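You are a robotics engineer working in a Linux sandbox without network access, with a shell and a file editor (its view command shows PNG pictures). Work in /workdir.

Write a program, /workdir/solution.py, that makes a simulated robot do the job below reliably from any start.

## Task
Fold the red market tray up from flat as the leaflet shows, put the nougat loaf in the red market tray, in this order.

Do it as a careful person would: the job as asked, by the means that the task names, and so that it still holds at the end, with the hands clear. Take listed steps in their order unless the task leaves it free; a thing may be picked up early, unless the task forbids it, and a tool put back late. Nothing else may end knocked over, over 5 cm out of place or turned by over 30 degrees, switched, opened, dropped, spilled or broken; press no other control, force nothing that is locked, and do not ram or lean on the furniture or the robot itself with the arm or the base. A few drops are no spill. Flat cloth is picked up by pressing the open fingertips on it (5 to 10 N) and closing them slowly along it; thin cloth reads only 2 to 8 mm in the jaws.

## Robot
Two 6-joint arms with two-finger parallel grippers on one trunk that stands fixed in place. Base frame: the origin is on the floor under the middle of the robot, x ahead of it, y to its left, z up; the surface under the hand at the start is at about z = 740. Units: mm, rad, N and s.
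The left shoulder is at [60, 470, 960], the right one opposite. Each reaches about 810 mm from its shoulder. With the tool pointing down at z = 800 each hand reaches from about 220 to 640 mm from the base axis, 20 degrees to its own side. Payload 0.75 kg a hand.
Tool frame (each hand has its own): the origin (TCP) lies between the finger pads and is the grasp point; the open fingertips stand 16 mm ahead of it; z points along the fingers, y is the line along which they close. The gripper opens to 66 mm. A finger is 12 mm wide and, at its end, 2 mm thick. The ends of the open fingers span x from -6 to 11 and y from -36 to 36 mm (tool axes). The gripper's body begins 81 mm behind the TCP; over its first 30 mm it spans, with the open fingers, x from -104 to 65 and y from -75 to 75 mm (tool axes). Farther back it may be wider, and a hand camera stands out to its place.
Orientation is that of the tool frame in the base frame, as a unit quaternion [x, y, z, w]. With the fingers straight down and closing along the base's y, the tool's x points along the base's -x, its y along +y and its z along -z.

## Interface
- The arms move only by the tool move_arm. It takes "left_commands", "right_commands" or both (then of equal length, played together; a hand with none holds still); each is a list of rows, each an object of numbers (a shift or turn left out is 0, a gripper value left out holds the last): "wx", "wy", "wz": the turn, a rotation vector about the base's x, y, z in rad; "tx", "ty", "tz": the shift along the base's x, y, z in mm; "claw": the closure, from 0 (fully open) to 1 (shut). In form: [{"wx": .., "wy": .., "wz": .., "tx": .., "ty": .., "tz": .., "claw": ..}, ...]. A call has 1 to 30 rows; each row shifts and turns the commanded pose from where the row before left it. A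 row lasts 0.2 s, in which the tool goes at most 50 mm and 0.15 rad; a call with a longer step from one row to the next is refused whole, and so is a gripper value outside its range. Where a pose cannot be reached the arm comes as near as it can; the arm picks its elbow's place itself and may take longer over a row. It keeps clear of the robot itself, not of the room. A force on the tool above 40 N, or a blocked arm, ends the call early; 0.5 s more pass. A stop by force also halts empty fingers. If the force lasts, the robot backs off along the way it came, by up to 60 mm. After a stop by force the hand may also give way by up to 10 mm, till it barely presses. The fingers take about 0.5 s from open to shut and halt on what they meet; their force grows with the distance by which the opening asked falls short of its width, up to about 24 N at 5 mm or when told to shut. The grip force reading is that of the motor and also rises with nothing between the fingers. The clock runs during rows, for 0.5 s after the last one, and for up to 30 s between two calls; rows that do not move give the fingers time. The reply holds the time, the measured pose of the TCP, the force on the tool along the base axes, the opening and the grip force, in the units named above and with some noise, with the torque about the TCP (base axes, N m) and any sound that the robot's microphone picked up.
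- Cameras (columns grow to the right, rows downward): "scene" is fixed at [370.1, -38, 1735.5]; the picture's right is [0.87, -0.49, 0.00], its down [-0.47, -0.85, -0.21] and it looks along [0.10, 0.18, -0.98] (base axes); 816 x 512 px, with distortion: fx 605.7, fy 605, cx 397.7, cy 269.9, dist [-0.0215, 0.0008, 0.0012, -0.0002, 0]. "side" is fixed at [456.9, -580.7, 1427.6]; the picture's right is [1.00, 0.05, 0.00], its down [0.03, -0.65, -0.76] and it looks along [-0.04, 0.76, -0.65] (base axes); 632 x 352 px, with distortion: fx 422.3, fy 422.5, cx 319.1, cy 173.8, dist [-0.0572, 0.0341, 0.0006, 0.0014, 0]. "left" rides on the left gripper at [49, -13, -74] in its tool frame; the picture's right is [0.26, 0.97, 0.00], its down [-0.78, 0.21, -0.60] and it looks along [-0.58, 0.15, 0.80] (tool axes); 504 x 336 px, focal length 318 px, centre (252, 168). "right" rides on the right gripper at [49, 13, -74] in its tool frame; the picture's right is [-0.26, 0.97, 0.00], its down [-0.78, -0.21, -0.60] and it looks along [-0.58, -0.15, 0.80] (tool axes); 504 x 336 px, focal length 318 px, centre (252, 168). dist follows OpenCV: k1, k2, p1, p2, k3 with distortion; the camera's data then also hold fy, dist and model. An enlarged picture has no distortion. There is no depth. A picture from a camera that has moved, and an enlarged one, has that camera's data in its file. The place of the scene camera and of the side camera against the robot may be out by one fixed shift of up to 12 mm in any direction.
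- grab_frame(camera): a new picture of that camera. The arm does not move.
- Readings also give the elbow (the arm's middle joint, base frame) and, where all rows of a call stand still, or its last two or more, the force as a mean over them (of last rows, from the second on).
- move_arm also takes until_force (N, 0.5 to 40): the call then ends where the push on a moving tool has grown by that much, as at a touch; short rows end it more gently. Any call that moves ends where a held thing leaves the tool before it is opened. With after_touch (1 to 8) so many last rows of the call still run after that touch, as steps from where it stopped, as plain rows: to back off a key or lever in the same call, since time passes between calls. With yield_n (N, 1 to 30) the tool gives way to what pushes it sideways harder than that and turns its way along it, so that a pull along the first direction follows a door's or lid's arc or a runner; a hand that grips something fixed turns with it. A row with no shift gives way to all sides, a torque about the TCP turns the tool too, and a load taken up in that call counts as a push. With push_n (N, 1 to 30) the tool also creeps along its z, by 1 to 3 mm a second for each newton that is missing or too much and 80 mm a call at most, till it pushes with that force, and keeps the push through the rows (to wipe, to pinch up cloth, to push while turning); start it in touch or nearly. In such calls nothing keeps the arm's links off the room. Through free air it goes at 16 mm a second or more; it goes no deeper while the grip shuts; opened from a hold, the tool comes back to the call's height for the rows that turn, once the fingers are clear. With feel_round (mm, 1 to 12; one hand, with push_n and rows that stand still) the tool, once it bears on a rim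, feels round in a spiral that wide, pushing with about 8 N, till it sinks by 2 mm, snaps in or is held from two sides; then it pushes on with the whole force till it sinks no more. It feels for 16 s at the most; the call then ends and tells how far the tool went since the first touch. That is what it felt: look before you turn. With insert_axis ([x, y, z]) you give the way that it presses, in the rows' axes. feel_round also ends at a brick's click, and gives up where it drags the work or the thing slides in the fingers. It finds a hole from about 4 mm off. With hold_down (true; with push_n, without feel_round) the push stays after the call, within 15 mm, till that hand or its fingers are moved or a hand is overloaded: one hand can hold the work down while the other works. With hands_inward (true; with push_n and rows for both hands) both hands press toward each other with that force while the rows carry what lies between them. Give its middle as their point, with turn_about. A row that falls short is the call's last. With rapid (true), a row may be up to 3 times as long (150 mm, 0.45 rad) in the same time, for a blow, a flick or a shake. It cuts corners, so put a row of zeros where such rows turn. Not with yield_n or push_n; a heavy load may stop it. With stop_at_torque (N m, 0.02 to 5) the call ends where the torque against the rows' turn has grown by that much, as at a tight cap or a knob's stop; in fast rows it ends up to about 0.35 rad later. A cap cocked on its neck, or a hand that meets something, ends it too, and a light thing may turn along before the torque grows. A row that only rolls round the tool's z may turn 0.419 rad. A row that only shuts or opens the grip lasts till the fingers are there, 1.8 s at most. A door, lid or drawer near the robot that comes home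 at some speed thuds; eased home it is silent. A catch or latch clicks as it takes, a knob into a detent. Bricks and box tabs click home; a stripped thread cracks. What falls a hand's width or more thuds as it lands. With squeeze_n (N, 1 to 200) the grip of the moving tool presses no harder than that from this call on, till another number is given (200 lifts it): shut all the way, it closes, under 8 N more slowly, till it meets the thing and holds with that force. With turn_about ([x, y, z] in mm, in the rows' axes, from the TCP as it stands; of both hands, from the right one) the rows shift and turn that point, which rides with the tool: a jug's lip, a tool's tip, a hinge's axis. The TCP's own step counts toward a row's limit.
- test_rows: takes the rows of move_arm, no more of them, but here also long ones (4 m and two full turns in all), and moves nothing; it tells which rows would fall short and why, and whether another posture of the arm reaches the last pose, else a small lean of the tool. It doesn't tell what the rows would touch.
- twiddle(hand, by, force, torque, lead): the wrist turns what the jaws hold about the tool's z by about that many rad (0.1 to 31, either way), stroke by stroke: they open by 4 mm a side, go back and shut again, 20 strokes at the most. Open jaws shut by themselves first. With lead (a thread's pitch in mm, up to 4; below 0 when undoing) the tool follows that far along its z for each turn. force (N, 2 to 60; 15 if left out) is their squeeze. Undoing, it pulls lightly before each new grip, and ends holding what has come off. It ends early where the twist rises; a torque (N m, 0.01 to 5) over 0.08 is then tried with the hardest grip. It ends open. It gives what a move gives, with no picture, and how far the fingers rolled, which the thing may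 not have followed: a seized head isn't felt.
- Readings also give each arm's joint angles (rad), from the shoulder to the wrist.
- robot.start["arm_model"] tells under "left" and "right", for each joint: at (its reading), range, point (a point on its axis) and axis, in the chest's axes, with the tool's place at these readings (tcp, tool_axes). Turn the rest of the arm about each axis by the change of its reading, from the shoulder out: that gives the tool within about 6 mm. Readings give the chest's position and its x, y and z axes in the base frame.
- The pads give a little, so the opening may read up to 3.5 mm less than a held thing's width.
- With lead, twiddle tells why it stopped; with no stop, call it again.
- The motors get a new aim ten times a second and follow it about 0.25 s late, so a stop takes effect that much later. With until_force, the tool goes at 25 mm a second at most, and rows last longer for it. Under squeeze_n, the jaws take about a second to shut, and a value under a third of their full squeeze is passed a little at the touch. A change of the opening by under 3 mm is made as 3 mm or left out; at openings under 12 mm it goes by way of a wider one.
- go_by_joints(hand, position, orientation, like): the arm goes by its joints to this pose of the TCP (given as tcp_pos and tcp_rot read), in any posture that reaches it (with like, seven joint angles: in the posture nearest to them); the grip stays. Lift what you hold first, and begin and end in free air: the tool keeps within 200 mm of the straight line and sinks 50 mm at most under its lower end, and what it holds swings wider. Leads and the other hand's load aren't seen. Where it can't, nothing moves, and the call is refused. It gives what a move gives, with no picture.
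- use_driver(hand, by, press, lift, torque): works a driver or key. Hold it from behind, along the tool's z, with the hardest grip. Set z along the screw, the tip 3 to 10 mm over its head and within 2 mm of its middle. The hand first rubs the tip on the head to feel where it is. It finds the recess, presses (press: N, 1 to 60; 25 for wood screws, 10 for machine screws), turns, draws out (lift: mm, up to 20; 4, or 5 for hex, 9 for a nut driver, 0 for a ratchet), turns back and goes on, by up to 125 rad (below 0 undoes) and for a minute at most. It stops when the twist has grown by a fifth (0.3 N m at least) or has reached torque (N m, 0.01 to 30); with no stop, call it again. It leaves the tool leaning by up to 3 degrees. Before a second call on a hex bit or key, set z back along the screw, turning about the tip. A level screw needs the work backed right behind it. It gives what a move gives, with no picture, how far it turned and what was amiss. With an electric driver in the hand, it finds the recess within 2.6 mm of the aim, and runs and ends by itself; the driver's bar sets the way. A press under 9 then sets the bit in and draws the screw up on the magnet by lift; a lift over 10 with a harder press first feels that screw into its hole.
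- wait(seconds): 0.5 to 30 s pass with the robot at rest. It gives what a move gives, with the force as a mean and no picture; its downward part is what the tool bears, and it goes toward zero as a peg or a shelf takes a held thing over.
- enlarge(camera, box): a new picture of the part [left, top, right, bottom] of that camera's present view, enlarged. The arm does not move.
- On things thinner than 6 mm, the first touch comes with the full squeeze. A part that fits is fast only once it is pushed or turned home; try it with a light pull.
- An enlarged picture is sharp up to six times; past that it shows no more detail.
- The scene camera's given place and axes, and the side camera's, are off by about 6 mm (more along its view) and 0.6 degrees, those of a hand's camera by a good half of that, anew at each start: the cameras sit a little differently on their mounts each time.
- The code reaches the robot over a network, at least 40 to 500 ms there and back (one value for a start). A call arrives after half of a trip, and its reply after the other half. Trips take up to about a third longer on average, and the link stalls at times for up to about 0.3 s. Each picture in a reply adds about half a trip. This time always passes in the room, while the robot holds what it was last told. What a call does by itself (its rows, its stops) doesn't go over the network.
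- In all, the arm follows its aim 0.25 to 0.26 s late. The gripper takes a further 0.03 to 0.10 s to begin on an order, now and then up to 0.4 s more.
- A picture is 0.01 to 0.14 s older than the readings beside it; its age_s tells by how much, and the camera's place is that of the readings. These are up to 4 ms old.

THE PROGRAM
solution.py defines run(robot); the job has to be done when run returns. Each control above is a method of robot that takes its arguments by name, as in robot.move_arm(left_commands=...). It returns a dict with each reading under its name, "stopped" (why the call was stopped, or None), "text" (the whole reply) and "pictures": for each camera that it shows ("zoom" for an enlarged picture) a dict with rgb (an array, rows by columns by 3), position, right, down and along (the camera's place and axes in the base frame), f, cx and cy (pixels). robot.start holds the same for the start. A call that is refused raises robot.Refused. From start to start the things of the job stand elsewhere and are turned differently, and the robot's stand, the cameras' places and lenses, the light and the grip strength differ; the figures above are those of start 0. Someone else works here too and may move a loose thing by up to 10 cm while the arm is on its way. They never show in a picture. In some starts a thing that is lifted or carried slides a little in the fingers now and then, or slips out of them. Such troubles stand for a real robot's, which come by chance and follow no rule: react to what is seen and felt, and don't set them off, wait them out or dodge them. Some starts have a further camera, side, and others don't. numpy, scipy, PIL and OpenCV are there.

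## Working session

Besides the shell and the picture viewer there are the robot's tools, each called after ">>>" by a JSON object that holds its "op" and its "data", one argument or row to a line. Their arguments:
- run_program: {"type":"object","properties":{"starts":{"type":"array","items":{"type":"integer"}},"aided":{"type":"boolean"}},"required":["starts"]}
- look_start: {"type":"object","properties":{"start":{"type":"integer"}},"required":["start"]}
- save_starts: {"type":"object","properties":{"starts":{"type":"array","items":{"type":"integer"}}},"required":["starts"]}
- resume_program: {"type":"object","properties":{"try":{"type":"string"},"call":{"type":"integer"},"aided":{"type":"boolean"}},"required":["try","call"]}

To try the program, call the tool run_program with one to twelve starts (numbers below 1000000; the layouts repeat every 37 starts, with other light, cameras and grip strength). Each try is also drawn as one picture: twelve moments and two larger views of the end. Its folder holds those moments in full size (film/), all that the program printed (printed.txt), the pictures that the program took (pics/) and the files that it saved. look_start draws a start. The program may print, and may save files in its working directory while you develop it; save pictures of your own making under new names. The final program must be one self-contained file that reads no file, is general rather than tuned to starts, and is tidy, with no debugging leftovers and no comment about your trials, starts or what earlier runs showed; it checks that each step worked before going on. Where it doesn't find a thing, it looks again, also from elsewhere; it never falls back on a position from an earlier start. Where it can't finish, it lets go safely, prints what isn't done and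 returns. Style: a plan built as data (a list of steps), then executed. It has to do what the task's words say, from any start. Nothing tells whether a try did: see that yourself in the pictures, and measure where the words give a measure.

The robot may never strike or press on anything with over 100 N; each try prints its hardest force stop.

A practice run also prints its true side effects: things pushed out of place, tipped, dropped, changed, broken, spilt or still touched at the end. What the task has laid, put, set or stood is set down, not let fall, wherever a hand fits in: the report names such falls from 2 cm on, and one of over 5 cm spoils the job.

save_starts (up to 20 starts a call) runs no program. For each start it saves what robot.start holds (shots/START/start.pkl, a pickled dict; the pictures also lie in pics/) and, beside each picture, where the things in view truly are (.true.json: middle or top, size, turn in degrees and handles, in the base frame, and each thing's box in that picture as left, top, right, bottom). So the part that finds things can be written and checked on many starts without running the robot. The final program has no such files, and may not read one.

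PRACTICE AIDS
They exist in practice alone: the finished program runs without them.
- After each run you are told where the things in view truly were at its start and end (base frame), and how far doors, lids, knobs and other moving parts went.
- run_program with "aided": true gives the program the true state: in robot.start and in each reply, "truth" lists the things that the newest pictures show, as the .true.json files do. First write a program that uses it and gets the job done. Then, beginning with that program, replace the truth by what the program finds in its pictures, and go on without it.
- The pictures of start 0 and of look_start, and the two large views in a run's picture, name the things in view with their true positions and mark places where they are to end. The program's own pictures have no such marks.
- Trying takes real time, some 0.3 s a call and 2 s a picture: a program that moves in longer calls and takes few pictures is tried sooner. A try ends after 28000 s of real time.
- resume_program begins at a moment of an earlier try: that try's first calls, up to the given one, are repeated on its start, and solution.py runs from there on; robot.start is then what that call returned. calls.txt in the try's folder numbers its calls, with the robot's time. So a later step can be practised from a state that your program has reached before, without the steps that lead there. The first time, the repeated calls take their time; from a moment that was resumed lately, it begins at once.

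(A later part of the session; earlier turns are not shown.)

View /workdir/dev/a.png

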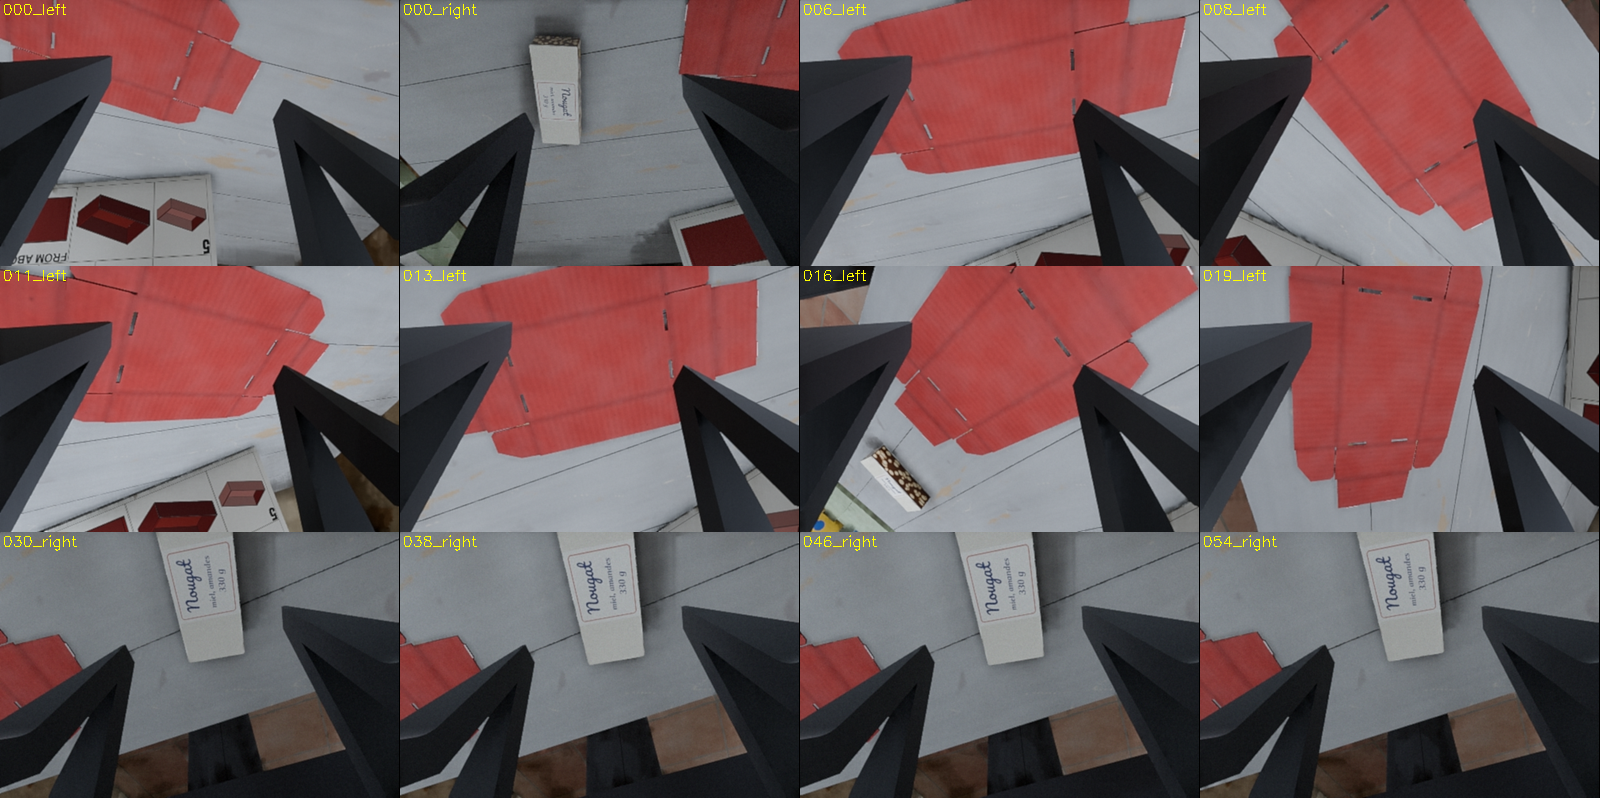

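```bash
cd /workdir && wc -l src/* && cat src/a_core.py
```

```text
  358 src/a_core.py
  282 src/b_vision.py
  112 src/c_room.py
  181 src/d_plans.py
  462 src/e_job.py
   30 src/f_plan.py
 1425 total
"""Fold the red market tray up from flat and put the nougat loaf into it.

Lengths are in mm, forces in N and angles in degrees (joint angles in rad).
A pose is a 4 x 4 matrix.
"""
import math
from collections import namedtuple
from itertools import product

import cv2
import numpy as np
from scipy.ndimage import map_coordinates, maximum_filter
from scipy.optimize import least_squares
from scipy.spatial.transform import Rotation

TABLE = 740.0
HANDS = ("left", "right")


class Failed(Exception):
    """A step could not be done."""


class Missed(Exception):
    """A grip came to nothing; the step may be tried again."""


# ---------------------------------------------------------------- poses

def vec(*values):
    return np.array(values, float)


def sin(degrees):
    return math.sin(math.radians(degrees))


def cos(degrees):
    return math.cos(math.radians(degrees))


def shift(x=0.0, y=0.0, z=0.0):
    pose = np.eye(4)
    pose[:3, 3] = x, y, z
    return pose


def turn(rotvec):
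    pose = np.eye(4)
    pose[:3, :3] = cv2.Rodrigues(np.array(rotvec, float))[0]
    return pose


def rot_x(degrees):
    return turn([np.radians(degrees), 0, 0])


def rot_y(degrees):
    return turn([0, np.radians(degrees), 0])


def rot_z(degrees):
    return turn([0, 0, np.radians(degrees)])


def inverse(pose):
    return np.linalg.inv(pose)


def spun(radians, axis):
    """Rotation matrices about a coordinate axis, for an array of angles."""
    i, j = (axis + 1) % 3, (axis + 2) % 3
    matrices = np.zeros(np.shape(radians) + (3, 3))
    matrices[..., axis, axis] = 1
    matrices[..., i, i] = matrices[..., j, j] = np.cos(radians)
    matrices[..., j, i], matrices[..., i, j] = np.sin(radians), -np.sin(radians)
    return matrices


def on_table(places):
    """The poses of things that stand at these places (x, y, yaw)."""
    places = np.asarray(places, float)
    poses = np.zeros(places.shape[:-1] + (4, 4)) + shift(0, 0, TABLE)
    poses[..., :3, :3], poses[..., :2, 3] = spun(np.radians(places[..., 2]), 2), places[..., :2]
    return poses


def grid(*axes):
    return np.stack(np.meshgrid(*axes, indexing="ij"), axis=-1)


def carry(pose, points):
    """Points moved by one pose, or the same list of points by each of many."""
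    origin = pose[:3, 3] if pose.ndim == 2 else pose[..., None, :3, 3]
    return np.asarray(points, float) @ np.swapaxes(pose[..., :3, :3], -1, -2) + origin


def difference(to, start):
    """Shift and rotation vector, in base axes, that lead from one pose to another."""
    rotvec = Rotation.from_matrix(to[:3, :3] @ start[:3, :3].T).as_rotvec()
    return np.r_[to[:3, 3] - start[:3, 3], rotvec]


def displaced(pose, step):
    """The pose after a shift and a turn about its own origin, both in base axes."""
    moved = turn(step[3:]) @ pose
    moved[:3, 3] = pose[:3, 3] + step[:3]
    return moved


def wrap(degrees, period=360):
    return (degrees + period / 2) % period - period / 2


DOWN = np.diag([-1.0, 1.0, -1.0, 1.0])      # fingers straight down, closing along y
FLIPS = (DOWN, rot_z(180) @ DOWN)           # the two ways round that the jaws can stand
TIP = vec(0, 0, 16)                         # between the fingertips, in the tool frame
WRIST = vec(0, 0, -200)                     # where the wrist's axes meet
OPEN = 66.0
# Corners of the gripper's body in the tool frame: its rail and the cameras on either side.
BODY = np.array([(x, side * y, z) for x, y in ((15, 75), (-15, 75), (65, 22), (-104, 25))
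                 for side in (1, -1) for z in (-81, -115)], float)
ALOFT = 95.0                                # the height over the table at which the hands travel
GIVE = vec(40, 40, 8, 0.12, 0.12, 0.12)     # the most that a command may lead the tool by


# ---------------------------------------------------------------- arms

# A waypoint: the pose of the working point of the tool, the force that it is to exert
# there (base axes) and the opening of the jaws.
Way = namedtuple("Way", "pose force opening", defaults=(None, None))


class Arm:
    """Kinematics of one arm, with the give and the friction of its joints."""

    JOINTS = [0, 1, 3, 4, 5, 6]
    UPPER_ARM, FOREARM, CROOK = 305.84, 300.0, 0.1958           # the upper arm is crooked by that many rad
    STIFFNESS = vec(43, 265, 227, 10.4, 37, 10.4)               # N m / rad
    DEAD_BAND = vec(1.9, 12.4, 6.8, 3.8, 2.9, 3.2) / 1000       # rad

    def __init__(self, name, start):
        model = start["arm_model"][name]
        chest = np.round(start["chest position"])
        self.name = name
        self.side = 1 if name == "left" else -1
        self.home = np.array(model["at"])[self.JOINTS]
        self.limits = np.array(model["range"])[self.JOINTS]
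        self.points = np.array(model["point"])[self.JOINTS] + chest
        self.axes = np.array(model["axis"], float)[self.JOINTS]
        self.axes /= np.linalg.norm(self.axes, axis=1)[:, None]
        self.home_tool = shift(*(model["tcp"] + chest)) @ turn(
            Rotation.from_matrix(np.transpose(model["tool_axes"])).as_rotvec())
        self.zero = np.zeros(6)         # what the joint readings are off by
        self.slack = np.zeros(6)        # the side of its dead band that each joint is on
        self.read(start)
        self.mount = inverse(self.reading) @ camera_pose(start["pictures"][name])
        self.command = shift(*self.reading[:3, 3] + vec(0, 0, 7)) @ DOWN
        self.aim = self.tool

    def read(self, reply):
        rotvec = Rotation.from_quat(reply[self.name + "_tcp_rot"]).as_rotvec()
        self.reading = shift(*reply[self.name + "_tcp_pos"]) @ turn(rotvec)
        self.angles = self.solve(self.reading, np.array(reply[self.name + "_joint angles"])[self.JOINTS])
        self.force = np.array(reply[self.name + "_ft_force"])
        self.moment = np.array(reply[self.name + "_moment"])
        self.opening = reply[self.name + "_grip_width"]

    @property
    def tool(self):
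        """Where the tool truly is."""
        return self.forward(self.angles + self.zero)[0]

    @property
    def tips(self):
        return self.tool @ shift(*TIP)

    def forward(self, angles):
        """The tool's pose, and a point on and the direction of each joint's axis."""
        pose, points, axes = np.eye(4), [], []
        for point, axis, angle in zip(self.points, self.axes, angles - self.home):
            points.append(carry(pose, point))
            axes.append(pose[:3, :3] @ axis)
            pose = pose @ shift(*point) @ turn(axis * angle) @ shift(*-point)
        return pose @ self.home_tool, np.array(points), np.array(axes)

    def solve(self, pose, angles):
        for _ in range(40):
            tool, points, axes = self.forward(angles)
            error = difference(pose, tool)
            if np.abs(error[:3]).max() < 0.01 and np.abs(error[3:]).max() < 5e-5:
                break
            jacobian = np.c_[np.cross(axes, tool[:3, 3] - points), axes].T
            step = np.linalg.lstsq(jacobian, error, rcond=None)[0]
            angles = angles + step * min(1, 0.3 / np.abs(step).max())
        return angles

    def stretch(self, tools):
        """From the shoulder to the wrist, for one pose of the tool or many."""
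        return tools[..., :3, :3] @ WRIST + tools[..., :3, 3] - self.points[1]

    def posture(self, tools):
        """The joint angles for poses of the tool, with the elbow up and the wrist bent forward."""
        x, y, z = np.moveaxis(self.stretch(tools), -1, 0)
        bearing, slope = np.arctan2(y, x), np.arctan2(np.hypot(x, y), z)
        reach = np.sqrt(x * x + y * y + z * z)
        upper, fore = (slope + sign * np.arccos(np.clip((a * a + reach ** 2 - b * b) / (2 * a * reach), -1, 1))
                       for sign, a, b in ((-1, self.UPPER_ARM, self.FOREARM), (1, self.FOREARM, self.UPPER_ARM)))
        hand = spun(-fore, 1) @ spun(-bearing, 2) @ tools[..., :3, :3]
        return np.stack([-self.side * bearing, upper - self.CROOK, fore - upper + self.CROOK,
                         -self.side * np.arctan2(hand[..., 1, 2], hand[..., 0, 2]),
                         np.arccos(np.clip(hand[..., 2, 2], -1, 1)),
                         -self.side * np.arctan2(hand[..., 2, 1], -hand[..., 2, 0])], -1)

    def strain(self, poses, room):
        """How awkward each of these poses of the fingertips is: up to 1 will do."""
        tools = np.array(poses) @ shift(*-TIP)
        reach = np.linalg.norm(self.stretch(tools), axis=-1)
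        roll, bend, spin = np.moveaxis(np.abs(self.posture(tools)[..., 3:]), -1, 0)
        body = carry(tools, BODY)
        return np.max([(reach - 480) / 85, (360 - reach) / 120, (1 - bend) / 0.65, (bend - 1.6) / 0.5,
                       roll - 1, (spin - 1.8) / 1.1, (55 - room.clearance(body).min(axis=-1)) / 40,
                       (TABLE + 40 - body[..., 2].min(axis=-1)) / 32], axis=0)

    def command_for(self, angles, force, point):
        """The pose to command so that the joints rest at these angles and exert the force."""
        tool, points, axes = self.forward(angles)
        loads = [((points[2] + points[4]) / 2, vec(0, 0, 10.0), 3),
                 (points[4] + 0.45 * (tool[:3, 3] - points[4]), vec(0, 0, 1.57), 6)]
        if force is not None:
            loads.append((carry(tool, point), force, 6))
        torque = np.zeros(6)
        for place, load, n in loads:
            torque[:n] += np.sum(np.cross(place - points[:n], load) * axes[:n], axis=1) / 1000
        aim = angles - self.zero + self.DEAD_BAND * self.slack + torque / self.STIFFNESS
        return self.forward(aim)[0]

    def plan(self, ways, point, step):
        """Commanded poses and openings, row by row, that take the working point along the ways."""
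        angles = self.solve(self.aim, self.angles + self.zero)
        here, rows = self.aim @ shift(*point), []
        for way in ways:
            whole = difference(way.pose, here)
            count = int(np.ceil(max(np.linalg.norm(whole[:3]) / step, np.linalg.norm(whole[3:]) / 0.11, 1)))
            for i in range(1, count + 1):
                self.aim = displaced(here, whole * i / count) @ shift(*-point)
                before, angles = angles, self.solve(self.aim, angles)
                self.slack = np.clip(self.slack + (angles - before) / 0.001, -1, 1)
                if way.force is not None and way.force[2] < 0:
                    self.slack[1] = 1
                rows.append((self.command_for(angles, way.force, point), way.opening))
            here = way.pose
        return rows

    def row(self, command, opening):
        step = difference(command, self.command)
        step[:3] *= min(1, 49 / (np.linalg.norm(step[:3]) + 1e-9))
        step[3:] *= min(1, 0.149 / (np.linalg.norm(step[3:]) + 1e-9))
        self.command = displaced(self.command, step)
        row = dict(zip(("tx", "ty", "tz", "wx", "wy", "wz"), map(float, step)))
        if opening is not None:
            row["claw"] = float(np.clip(1 - opening / OPEN, 0, 1))
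        return row


class Rig:
    """Both arms and the cameras."""

    def __init__(self, robot):
        self.robot = robot
        self.arms = {name: Arm(name, robot.start) for name in HANDS}
        self.left, self.right = self.arms.values()
        self.room = Room()
        self.scene_error = np.zeros(6)
        self.reply = robot.start

    def take(self, reply):
        self.reply = reply
        if "left_tcp_pos" in reply:
            for arm in self.arms.values():
                arm.read(reply)
        return reply

    def move(self, paths, point=TIP, step=30, rest=0, free=False, **options):
        """Lead the arms along their ways. A free move touches nothing, so it shows what the command is off by."""
        rows = {}
        for arm, ways in paths.items():
            if free:
                arm.aim = arm.tool
            rows[arm] = arm.plan(ways, np.asarray(point, float), step)
        count = max(map(len, rows.values())) + rest + free
        for first in range(0, count, 30):
            commands = {arm.name + "_commands": [arm.row(*planned[min(i, len(planned) - 1)])
                                                 for i in range(first, min(count, first + 30))]
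                        for arm, planned in rows.items()}
            if self.take(self.robot.move_arm(**commands, **options))["stopped"]:
                for arm in paths:
                    arm.command, arm.aim = arm.reading, arm.tool
                return False
        if free:
            for arm in paths:
                miss = difference(arm.tool, arm.aim)
                far = np.linalg.norm(miss[:3]) > 8 or np.linalg.norm(miss[3:]) > 0.04
                arm.command = displaced(arm.command, miss * (1 if far else 0.7))
        return True

    def wait(self, seconds):
        self.take(self.robot.wait(seconds=seconds))

    def follow(self, arm, ways, within=3.0):
        """Lead the fingertips along ways that meet resistance, making up for the arm's give."""
        bias = np.zeros(6)
        for way in ways:
            for _ in range(3):
                if self.move({arm: [way._replace(pose=displaced(way.pose, bias))]}, step=15):
                    miss = difference(way.pose, arm.tips)
                    bias = np.clip(bias + 0.6 * miss, -GIVE, GIVE)
                    if np.linalg.norm(miss[:3]) < within:
                        break

    def travel(self, goals, opening=None, **options):
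        """Take the fingertips to these poses joint by joint, high over everything on the table."""
        paths = {}
        for arm, goal in goals.items():
            start, end = arm.angles + arm.zero, arm.posture(goal @ shift(*-TIP))
            count = int(np.abs(end - start) @ vec(7, 7, 6, 5, 5, 5)) + 2
            between = [arm.forward(angles)[0] @ shift(*TIP) for angles in np.linspace(start, end, count)[1:-1]]
            poses = [self.aloft(pose) for pose in (arm.tips, *between, goal)] + [goal]
            paths[arm] = [Way(poses[0])] + [Way(pose, opening=opening) for pose in poses[1:]]
        return self.move(paths, step=40, free=True, **options)

    def aloft(self, pose):
        """The pose of the fingertips, raised till the hand is clear of everything."""
        for rise in np.arange(0, 200, 10) + max(0, TABLE + ALOFT - pose[2, 3]):
            raised = shift(0, 0, rise) @ pose
            body = carry(raised, BODY - TIP)
            if self.room.clearance(body).min() > 25 and body[:, 2].min() > TABLE + ALOFT:
                break
        return raised

    def hand_view(self, arm):
        picture = self.take(self.robot.grab_frame(camera=arm.name))["pictures"][arm.name]
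        return View(picture, arm.tool @ arm.mount)

    def scene_view(self, centre=None, radius=None):
        """The whole scene without distortion, or the part of it round a place."""
        camera = self.robot.start["pictures"]["scene"]
        height, width = camera["rgb"].shape[:2]
        box = [0, 0, width, height]
        if centre is not None:
            x, y, z = carry(inverse(camera_pose(camera)), centre)
            half = min(radius * camera["f"] / z, height / 2) * vec(width / height, 1)
            middle = np.clip(vec(camera["cx"], camera["cy"]) + camera["f"] * vec(x, y) / z,
                             half, vec(width, height) - half)
            box = [int(v) for v in (*(middle - half), *(middle + half))]
        picture = self.take(self.robot.enlarge(camera="scene", box=box))["pictures"]["zoom"]
        return View(picture, displaced(camera_pose(picture), self.scene_error))
```

```bash
cd /workdir && cat src/b_vision.py src/c_room.py
```

```text
# ---------------------------------------------------------------- pictures

def camera_pose(picture):
    axes = np.transpose([picture["right"], picture["down"], picture["along"]])
    return shift(*picture["position"]) @ turn(Rotation.from_matrix(axes).as_rotvec())


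class View:
    """A picture without distortion, its camera, and what is card and what is table in it."""

    def __init__(self, picture, pose):
        self.pose = pose
        self.focal = picture["f"]
        self.centre = vec(picture["cx"], picture["cy"]) - 0.5
        self.rgb = picture["rgb"].astype(np.float32)
        red, green, blue = np.moveaxis(self.rgb, 2, 0)
        self.redness = red - (green + blue) / 2
        self.card = self.redness > 0.35 * red + 8
        self.table = np.percentile(green[~self.card], 80)
        self.light = green / self.table

    def project(self, points, pose=None):
        local = carry(inverse(self.pose if pose is None else pose), points)
        return self.centre + self.focal * local[..., :2] / np.maximum(local[..., 2:], 1)

    def sample(self, image, pixels):
        return map_coordinates(image, [pixels[..., 1], pixels[..., 0]], order=1, cval=np.nan)


# ---------------------------------------------------------------- the tray

# The tray's frame lies on the table under the middle of the floor, x along the tray.
CARD = 2.0                          # thickness
HALF_LENGTH, HALF_WIDTH = 90.5, 52.0
HEIGHT = 47.0
EAR_CREASE, TOP_CREASE, INNER_CREASE, FLAP_END = 88.5, 137.5, 142.0, 188.1

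Panel = namedtuple("Panel", "parent crease outward corners")


def blank_panels():
    """The panels of the flat blank. Ends are numbered by the sign of x, sides by that of y."""
    def mirrored(half):
        return [(x, y) for x, y in half] + [(x, -y) for x, y in reversed(half)]

    panels = {"floor": Panel(None, None, None, np.array(mirrored([(-90.5, 52), (90.5, 52)])))}
    for side in (1, -1):
        corners = np.array([(-88.7, 52), (88.7, 52), (88.7, 99.1), (-88.7, 99.1)]) * (1, side)
        panels["wall", side] = Panel("floor", vec(0, side * HALF_WIDTH, 1), vec(0, side, 0), corners)
        for end in (1, -1):
            corners = np.array([(88.5, 54), (133.4, 54), (136.4, 57), (136.4, 81.5), (111, 96), (88.5, 97.5)])
            panels["ear", end, side] = Panel(("wall", side), vec(end * EAR_CREASE, 0, 1), vec(end, 0, 0),
                                             corners * (end, side))
    for end in (1, -1):
        parent = "floor"
        for name, half in (("outer", [(HALF_LENGTH, 53), (138.5, 53)]),
                           ("top", [(TOP_CREASE, 50), (INNER_CREASE, 49.8)]),
                           ("inner", [(INNER_CREASE, 49.8), (FLAP_END, 46.8)])):
            panels[name, end] = Panel(parent, vec(end * half[0][0], 0, 1), vec(end, 0, 0),
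                                      np.array(mirrored(half)) * (end, 1))
            parent = name, end
    return panels


def rim_samples(corners, spacing=4.0):
    """Points along the edges of a panel, on its two faces, and the direction of the edge."""
    points, directions = [], []
    for a, b in zip(corners, np.roll(corners, -1, axis=0)):
        length = np.linalg.norm(b - a)
        for t in np.arange(3, length - 2, spacing) / length:
            x, y = a + (b - a) * t
            if not (abs(x) > FLAP_END - 0.1 and 15 < abs(y) < 40):      # the tabs stand out here
                points.append([(x, y, 0.1), (x, y, CARD - 0.1)])
                directions.append((*(b - a) / length, 0))
    return np.array(points), np.array(directions)


PANELS = blank_panels()
CREASES = [name for name in PANELS if name != "floor"]
WALLS = [("wall", side) for side in (1, -1)]
RIMS = {name: rim_samples(panel.corners) for name, panel in PANELS.items()}


class Tray:
    """Where the tray is and how far each crease is folded: x, y, yaw and the crease angles."""

    def __init__(self, values):
        self.values = np.array(values, float)

    def __getitem__(self, crease):
        return self.values[3 + CREASES.index(crease)]

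    def __setitem__(self, crease, angle):
        self.values[3 + CREASES.index(crease)] = angle

    @property
    def place(self):
        return self.values[:3]

    @property
    def pose(self):
        return on_table(self.place)

    def moved(self, place):
        return Tray([*place, *self.values[3:]])

    def placed(self):
        """For each panel, the pose that takes its points from the flat blank to the base frame."""
        poses = {"floor": self.pose}
        for name, angle in zip(CREASES, self.values[3:]):
            parent, crease, outward, _ = PANELS[name]
            fold = turn(vec(outward[1], -outward[0], 0) * np.radians(angle))
            poses[name] = poses[parent] @ shift(*crease) @ fold @ shift(*-crease)
        return poses

    def folded(self, angles):
        """The tray with some of its creases at other angles."""
        return Tray([*self.values[:3], *(angles.get(name, self[name]) for name in CREASES)])

    def crease(self, name, along=0.0):
        """A frame on a crease, so far along the tray's x or y: its y points to the parent panel."""
        parent, point, outward, _ = PANELS[name]
        point = point + along * np.abs(outward[[1, 0, 2]])
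        return self.placed()[parent] @ shift(*point) @ rot_z(np.degrees(np.arctan2(outward[0], -outward[1])))

    def rim(self):
        poses = self.placed()
        return (np.concatenate([carry(poses[name], RIMS[name][0]) for name in PANELS]),
                np.concatenate([RIMS[name][1] @ poses[name][:3, :3].T for name in PANELS]))

    def silhouette(self, project, shape):
        mask = np.zeros(shape, np.uint8)
        for name, pose in self.placed().items():
            corners = [(x, y, z) for x, y in PANELS[name].corners for z in (0, CARD)]
            pixels = np.clip(project(carry(pose, corners)), -4000, 4000)
            cv2.fillConvexPoly(mask, cv2.convexHull(np.int32(pixels * 8)), 1, shift=3)
        return mask


def match_outline(view, pose, tray, reach):
    """Pair points on the tray's outline with the card's edge, looked for within reach pixels."""
    points, directions = tray.rim()
    pixels = view.project(points, pose)
    along = view.project(points[:, 0] + directions, pose) - pixels[:, 0]
    normals = along[:, ::-1] * (1, -1) / (np.linalg.norm(along, axis=1)[:, None] + 1e-9)
    mask = tray.silhouette(lambda p: view.project(p, pose), view.card.shape).astype(np.float32)
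    middle, half = pixels.mean(axis=1), np.abs(np.sum((pixels[:, 1] - pixels[:, 0]) * normals, axis=1)) / 2
    ahead, behind = (view.sample(mask, middle + normals * sign * (half + 3)[:, None]) for sign in (1, -1))
    normals *= np.where(ahead < 0.1, 1, -1)[:, None]
    index = np.flatnonzero((ahead < 0.1) & (behind > 0.9) | (behind < 0.1) & (ahead > 0.9))
    normals = normals[index]
    face = np.argmax(np.sum(pixels[index] * normals[:, None], axis=2), axis=1)
    pixels = pixels[index, face]

    steps = np.arange(-reach - 4, reach + 7)
    lines = pixels[:, None] + normals[:, None] * steps[:, None]
    redness, light = view.sample(view.redness, lines), view.sample(view.light, lines)
    card = view.sample(view.card.astype(np.float32), lines)
    i = np.arange(3, len(steps) - 6)
    level = (redness[:, i - 3] + redness[:, i + 4]) / 2
    edge = ((redness[:, i] >= level) & (redness[:, i + 1] < level) & (card[:, i - 3] > 0.9)
            & (redness[:, i + 4] < 0.35 * redness[:, i - 3]) & (light[:, i + 5] > 0.55))
    offsets = np.where(edge, steps[i] + (redness[:, i] - level) / (redness[:, i] - redness[:, i + 1] + 1e-6), 1e3)
    offsets = offsets[np.arange(len(index)), np.abs(offsets).argmin(axis=1)]
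    found = np.abs(offsets) <= reach
    return index[found], face[found], normals[found], (pixels + normals * offsets[:, None])[found]


Fit = namedtuple("Fit", "tray cameras covariance count")


def fit_outline(views, tray, doubt, camera_doubt, reaches):
    """Fit the tray's values, and a step of each camera, to the card's edges in the views.

    The doubts are the standard deviations of the first guess; 0 keeps a value as it is."""
    size = len(tray.values)
    doubt = np.r_[np.broadcast_to(doubt, size), np.tile(np.repeat(camera_doubt, 3), len(views))]
    free = np.flatnonzero(doubt)

    def unpack(x):
        change = np.zeros(len(doubt))
        change[free] = x * doubt[free]
        return Tray(tray.values + change[:size]), change[size:].reshape(-1, 6)

    def misses(x):
        model, steps = unpack(x)
        points = model.rim()[0]
        return np.concatenate([
            np.sum((view.project(points[index, face], displaced(view.pose, step)) - edges) * normals, axis=1)
            for view, step, (index, face, normals, edges) in zip(views, steps, pairs)])

    x = np.zeros(len(free))
    for reach in reaches:
        model, steps = unpack(x)
        pairs = [match_outline(view, displaced(view.pose, step), model, reach) for view, step in zip(views, steps)]
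        scale, miss = max(0.5, reach / 6), misses(x)
        jacobian = np.transpose([(misses(x + 1e-3 * unit) - miss) / 1e-3 for unit in np.eye(len(x))])
        for _ in range(4):
            weight = 0.25 / (scale ** 2 + miss ** 2)
            information = jacobian.T @ (jacobian * weight[:, None]) + np.eye(len(x))
            change = -np.linalg.solve(information, jacobian.T @ (weight * miss) + x)
            x, miss = x + change, miss + jacobian @ change
    covariance = np.zeros((len(doubt), len(doubt)))
    covariance[np.ix_(free, free)] = np.linalg.inv(information) * np.outer(doubt[free], doubt[free])
    return Fit(*unpack(x), covariance, int(np.sum(np.abs(miss) < 1)))


def search_tray(view, tray, yaws, cell=4.0):
    """The place and yaw at which the tray, folded as it is, covers the red in the view best."""
    xs, ys = np.arange(50, 850, cell), np.arange(-500, 650, cell)
    grid = np.stack([*np.meshgrid(xs, ys, indexing="ij"), np.full((len(xs), len(ys)), TABLE)], axis=2)
    evidence = np.where(view.card, 1, -1.0 * (view.light > 0.55)).astype(np.float32)
    evidence = np.nan_to_num(view.sample(evidence, view.project(grid)))
    eye, half = view.pose[:3, 3], int(210 / cell)

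    def shadow(points):
        """Where points appear on the table, in cells from the corner of the template."""
        on_table = eye + (points - eye) * (TABLE - eye[2]) / (points[:, 2:] - eye[2])
        return (on_table[:, :2] - tray.values[:2])[:, ::-1] / cell + half

    best = []
    for yaw in yaws:
        template = tray.moved([*tray.place[:2], yaw]).silhouette(shadow, (2 * half + 1,) * 2)
        score = cv2.filter2D(evidence, -1, template / np.float32(template.sum()), borderType=cv2.BORDER_CONSTANT)
        i, j = np.unravel_index(score.argmax(), score.shape)
        best.append((score[i, j], xs[i], ys[j], yaw))
    score, *place = max(best)
    return tray.moved(place), score


def read_tray(views, expected, creases):
    """The tray as the views show it. The last view is from above; these creases may be far from expected."""
    tray, _ = search_tray(views[-1], expected, expected.place[2] + np.arange(-40, 41, 4))
    doubt = np.r_[6, 6, 3, [15 if name in creases else 2 for name in CREASES]]
    return fit_outline(views, tray, doubt, (1, 0.002), (16, 12, 8, 5, 3, 3)).tray


# ---------------------------------------------------------------- calibration

Sight = namedtuple("Sight", "arm angles camera weight")


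def sight_of(arm, view, blank):
    """The pose of a hand's camera against the flat blank, or None where too little of it shows."""
    fit = fit_outline([view], blank, 0, (15, 0.07), (60, 45, 30, 20, 12, 8, 5, 3, 3))
    if fit.count < 50:
        return None
    floor = np.diag(vec(0.2, 0.2, 0.2, 0.001, 0.001, 0.001) ** 2)
    weight = np.linalg.cholesky(np.linalg.inv(fit.covariance[-6:, -6:] / 4 + floor)).T
    return Sight(arm, arm.angles, inverse(blank.pose) @ displaced(view.pose, fit.cameras[0]),
                 weight @ np.kron(np.eye(2), blank.pose[:3, :3]))


def calibrate(arms, mounts, groups):
    """Fit joint zeros, camera mounts and the blank's place to groups of (blank, sights of it)."""
    doubt = np.r_[np.tile(np.r_[np.radians(vec(1, 1, 1, 2, 2, 2)), 5, 5, 5, [0.007] * 3], len(arms)),
                  np.tile([15, 15, 2], len(groups))]

    def unpack(x):
        x = x * doubt
        hands = {arm: (x[12 * i:12 * i + 6], displaced(mounts[arm], x[12 * i + 6:12 * i + 12]))
                 for i, arm in enumerate(arms)}
        return hands, [blank.values[:3] + change for (blank, _), change in zip(groups, x[12 * len(arms):].reshape(-1, 3))]

    def misses(x):
        hands, places = unpack(x)
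        found = [x]
        for (_, sights), place in zip(groups, places):
            to_blank = inverse(Tray(place).pose)
            for arm, angles, camera, weight in sights:
                zero, mount = hands[arm]
                found.append(weight @ difference(to_blank @ arm.forward(angles + zero)[0] @ mount, camera))
        return np.concatenate(found)

    result = least_squares(misses, np.zeros(len(doubt)), loss="soft_l1", f_scale=2.5, max_nfev=15)
    hands, places = unpack(result.x)
    for arm in arms:
        arm.zero, arm.mount = hands[arm]
        arm.aim = arm.tool
    return places, np.sqrt(np.mean(result.fun[len(doubt):] ** 2))



# ---------------------------------------------------------------- the room

PLATFORM_FRONT, PLATFORM_TOP, PLATFORM_UNDERSIDE = 190.0, 835.0, 772.0      # of the robot's own platform
LOAF = vec(144, 54, 34)
LOAF_CORNERS = LOAF * [(0.5, 0.5, 1), (-0.5, 0.5, 1), (-0.5, -0.5, 1), (0.5, -0.5, 1)]
LOAF_GROUND = np.arange(250, 720, 6), np.arange(-480, 250, 6), np.arange(0, 180, 5)         # where it may lie
LOAF_CONTRAST = 0.13
LEAFLET_HALF_WIDTH, LEAFLET_HEIGHT, LEAFLET_LEAN = 210.0, 265.0, 30.0
# The two dark red drawings on the leaflet: to the right of and up from the middle of its foot.
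DRAWINGS = ([(50, 33), (188, 33), (188, 113), (50, 113)],
            [(-3, 31), (37, 54), (38, 82), (-54, 124), (-96, 103), (-95, 76)])


class Room:
    """What the hands and the tray have to keep clear of. Places are (x, y, yaw)."""

    def __init__(self):
        self.near_edge = PLATFORM_FRONT
        self.leaflet = None         # the middle of its foot; its x points to the back
        self.loaf = None

    def clearance(self, points):
        """About how far each point is from the nearest obstacle."""
        flat = np.float32(points).reshape(-1, 3).T

        def seen_from(place):
            pose = np.float32(inverse(on_table(place)))
            return pose[:3, :3] @ flat + pose[:3, 3:]

        gaps = np.maximum(flat[0] - PLATFORM_FRONT, np.maximum(flat[2] - PLATFORM_TOP, PLATFORM_UNDERSIDE - flat[2]))
        if self.leaflet is not None:
            back, along, up = seen_from(self.leaflet)
            beside = np.maximum(np.abs(along) - LEAFLET_HALF_WIDTH, up - LEAFLET_HEIGHT)
            gaps = np.minimum(gaps, np.maximum(up * sin(LEAFLET_LEAN) - back * cos(LEAFLET_LEAN), beside))
        if self.loaf is not None:
            x, y, up = np.abs(seen_from(self.loaf))
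            gaps = np.minimum(gaps, np.maximum(np.maximum(x - LOAF[0] / 2, y - LOAF[1] / 2), up - LOAF[2]))
        return gaps.reshape(points.shape[:-1])


def edge_pairs(corners, gap, count):
    """For each edge of an anticlockwise polygon, points just inside it and just outside it."""
    corners = np.array(corners, float)
    edges = np.roll(corners, -1, axis=0) - corners
    outward = edges[:, ::-1] * (1, -1) / np.linalg.norm(edges, axis=1)[:, None]
    points = corners[:, None] + edges[:, None] * np.linspace(0.1, 0.9, count)[:, None]
    return np.array([points - gap * outward[:, None], points + gap * outward[:, None]])


def best_place(view, image, pairs, score, axes):
    """Of a grid of places, the one at which the image steps down best across a thing's edges."""
    places = grid(*axes).reshape(-1, 3)
    scores = []
    for some in np.array_split(places, len(places) // 5000 + 1):
        pixels = view.project(carry(on_table(some), pairs.reshape(-1, 3))).astype(np.float32)
        values = cv2.remap(image, pixels, None, cv2.INTER_LINEAR, borderMode=cv2.BORDER_REPLICATE)
        scores.append(score(*np.moveaxis(values.reshape(-1, *pairs.shape[:-1]), 1, 0)))
    scores = np.concatenate(scores)
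    return places[scores.argmax()], scores.max()


def around(place, span, step):
    return [np.arange(-span, span + step / 2, step) + value for value in place]


def find_leaflet(view, tray):
    """The leaflet's place, by its two dark drawings, and how well they show (up to 1)."""
    blank = cv2.dilate(tray.silhouette(view.project, view.card.shape), np.ones((7, 7)))
    image = cv2.blur(np.float32(view.card & (blank == 0)), (3, 3))

    def pairs(gap):
        right, up = np.moveaxis(np.concatenate([edge_pairs(corners, gap, 3) for corners in DRAWINGS], axis=1), -1, 0)
        return np.stack([up * sin(LEAFLET_LEAN), -right, up * cos(LEAFLET_LEAN)], axis=-1)

    def score(inside, outside):
        return (inside - outside).mean(axis=(1, 2))

    axes = np.arange(400, 900, 10), np.arange(-250, 550, 10), np.arange(-30, 31, 6)
    place, quality = best_place(view, image, pairs(9), score, axes)
    return best_place(view, image, pairs(2.5), score, around(place, 9, 1))[0], quality


def find_near_edge(view):
    """The table's edge on the robot's side: where the picture turns dark going towards the robot."""
    xs = np.arange(400, PLATFORM_FRONT, -4)
    pixels = view.project(grid(xs, np.arange(-200, 400, 10), [TABLE])[:, :, 0])
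    dark = view.sample(np.float32((view.light < 0.55) & (view.rgb[..., 0] < 0.7 * view.table)), pixels)
    shares = np.nansum(dark, axis=1) / np.maximum(np.isfinite(dark).sum(axis=1), 1)
    beyond = np.flatnonzero(np.convolve(shares > 0.6, np.ones(4), "valid") == 4)
    return float(xs[beyond[0]]) if len(beyond) else PLATFORM_FRONT


def find_loaf(view, axes):
    """The loaf's place on a grid, by its pale top, and the contrast of its edges."""
    image = cv2.GaussianBlur(np.minimum(view.rgb[..., 0], 1.15 * view.rgb[..., 1]) / view.table, (3, 3), 0.6)

    def pairs(gap):
        flat = edge_pairs(LOAF_CORNERS[:, :2], gap, 5)
        return np.concatenate([flat, np.full(flat.shape[:-1] + (1,), LOAF[2])], axis=-1)

    def score(inside, outside):
        steps = np.minimum(inside.min(axis=(1, 2))[:, None, None] - outside, 0.25).mean(axis=2)
        return (steps.mean(axis=1) + steps.min(axis=1)) / 2

    def sharpness(inside, outside):
        return np.minimum(inside - outside, 0.25).mean(axis=(1, 2))

    place, contrast = best_place(view, image, pairs(6), score, axes)
    place = best_place(view, image, pairs(3), sharpness, around(place, 6, 1))[0]
    return best_place(view, image, pairs(1.5), sharpness, around(place, 2, 0.5))[0], contrast
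```

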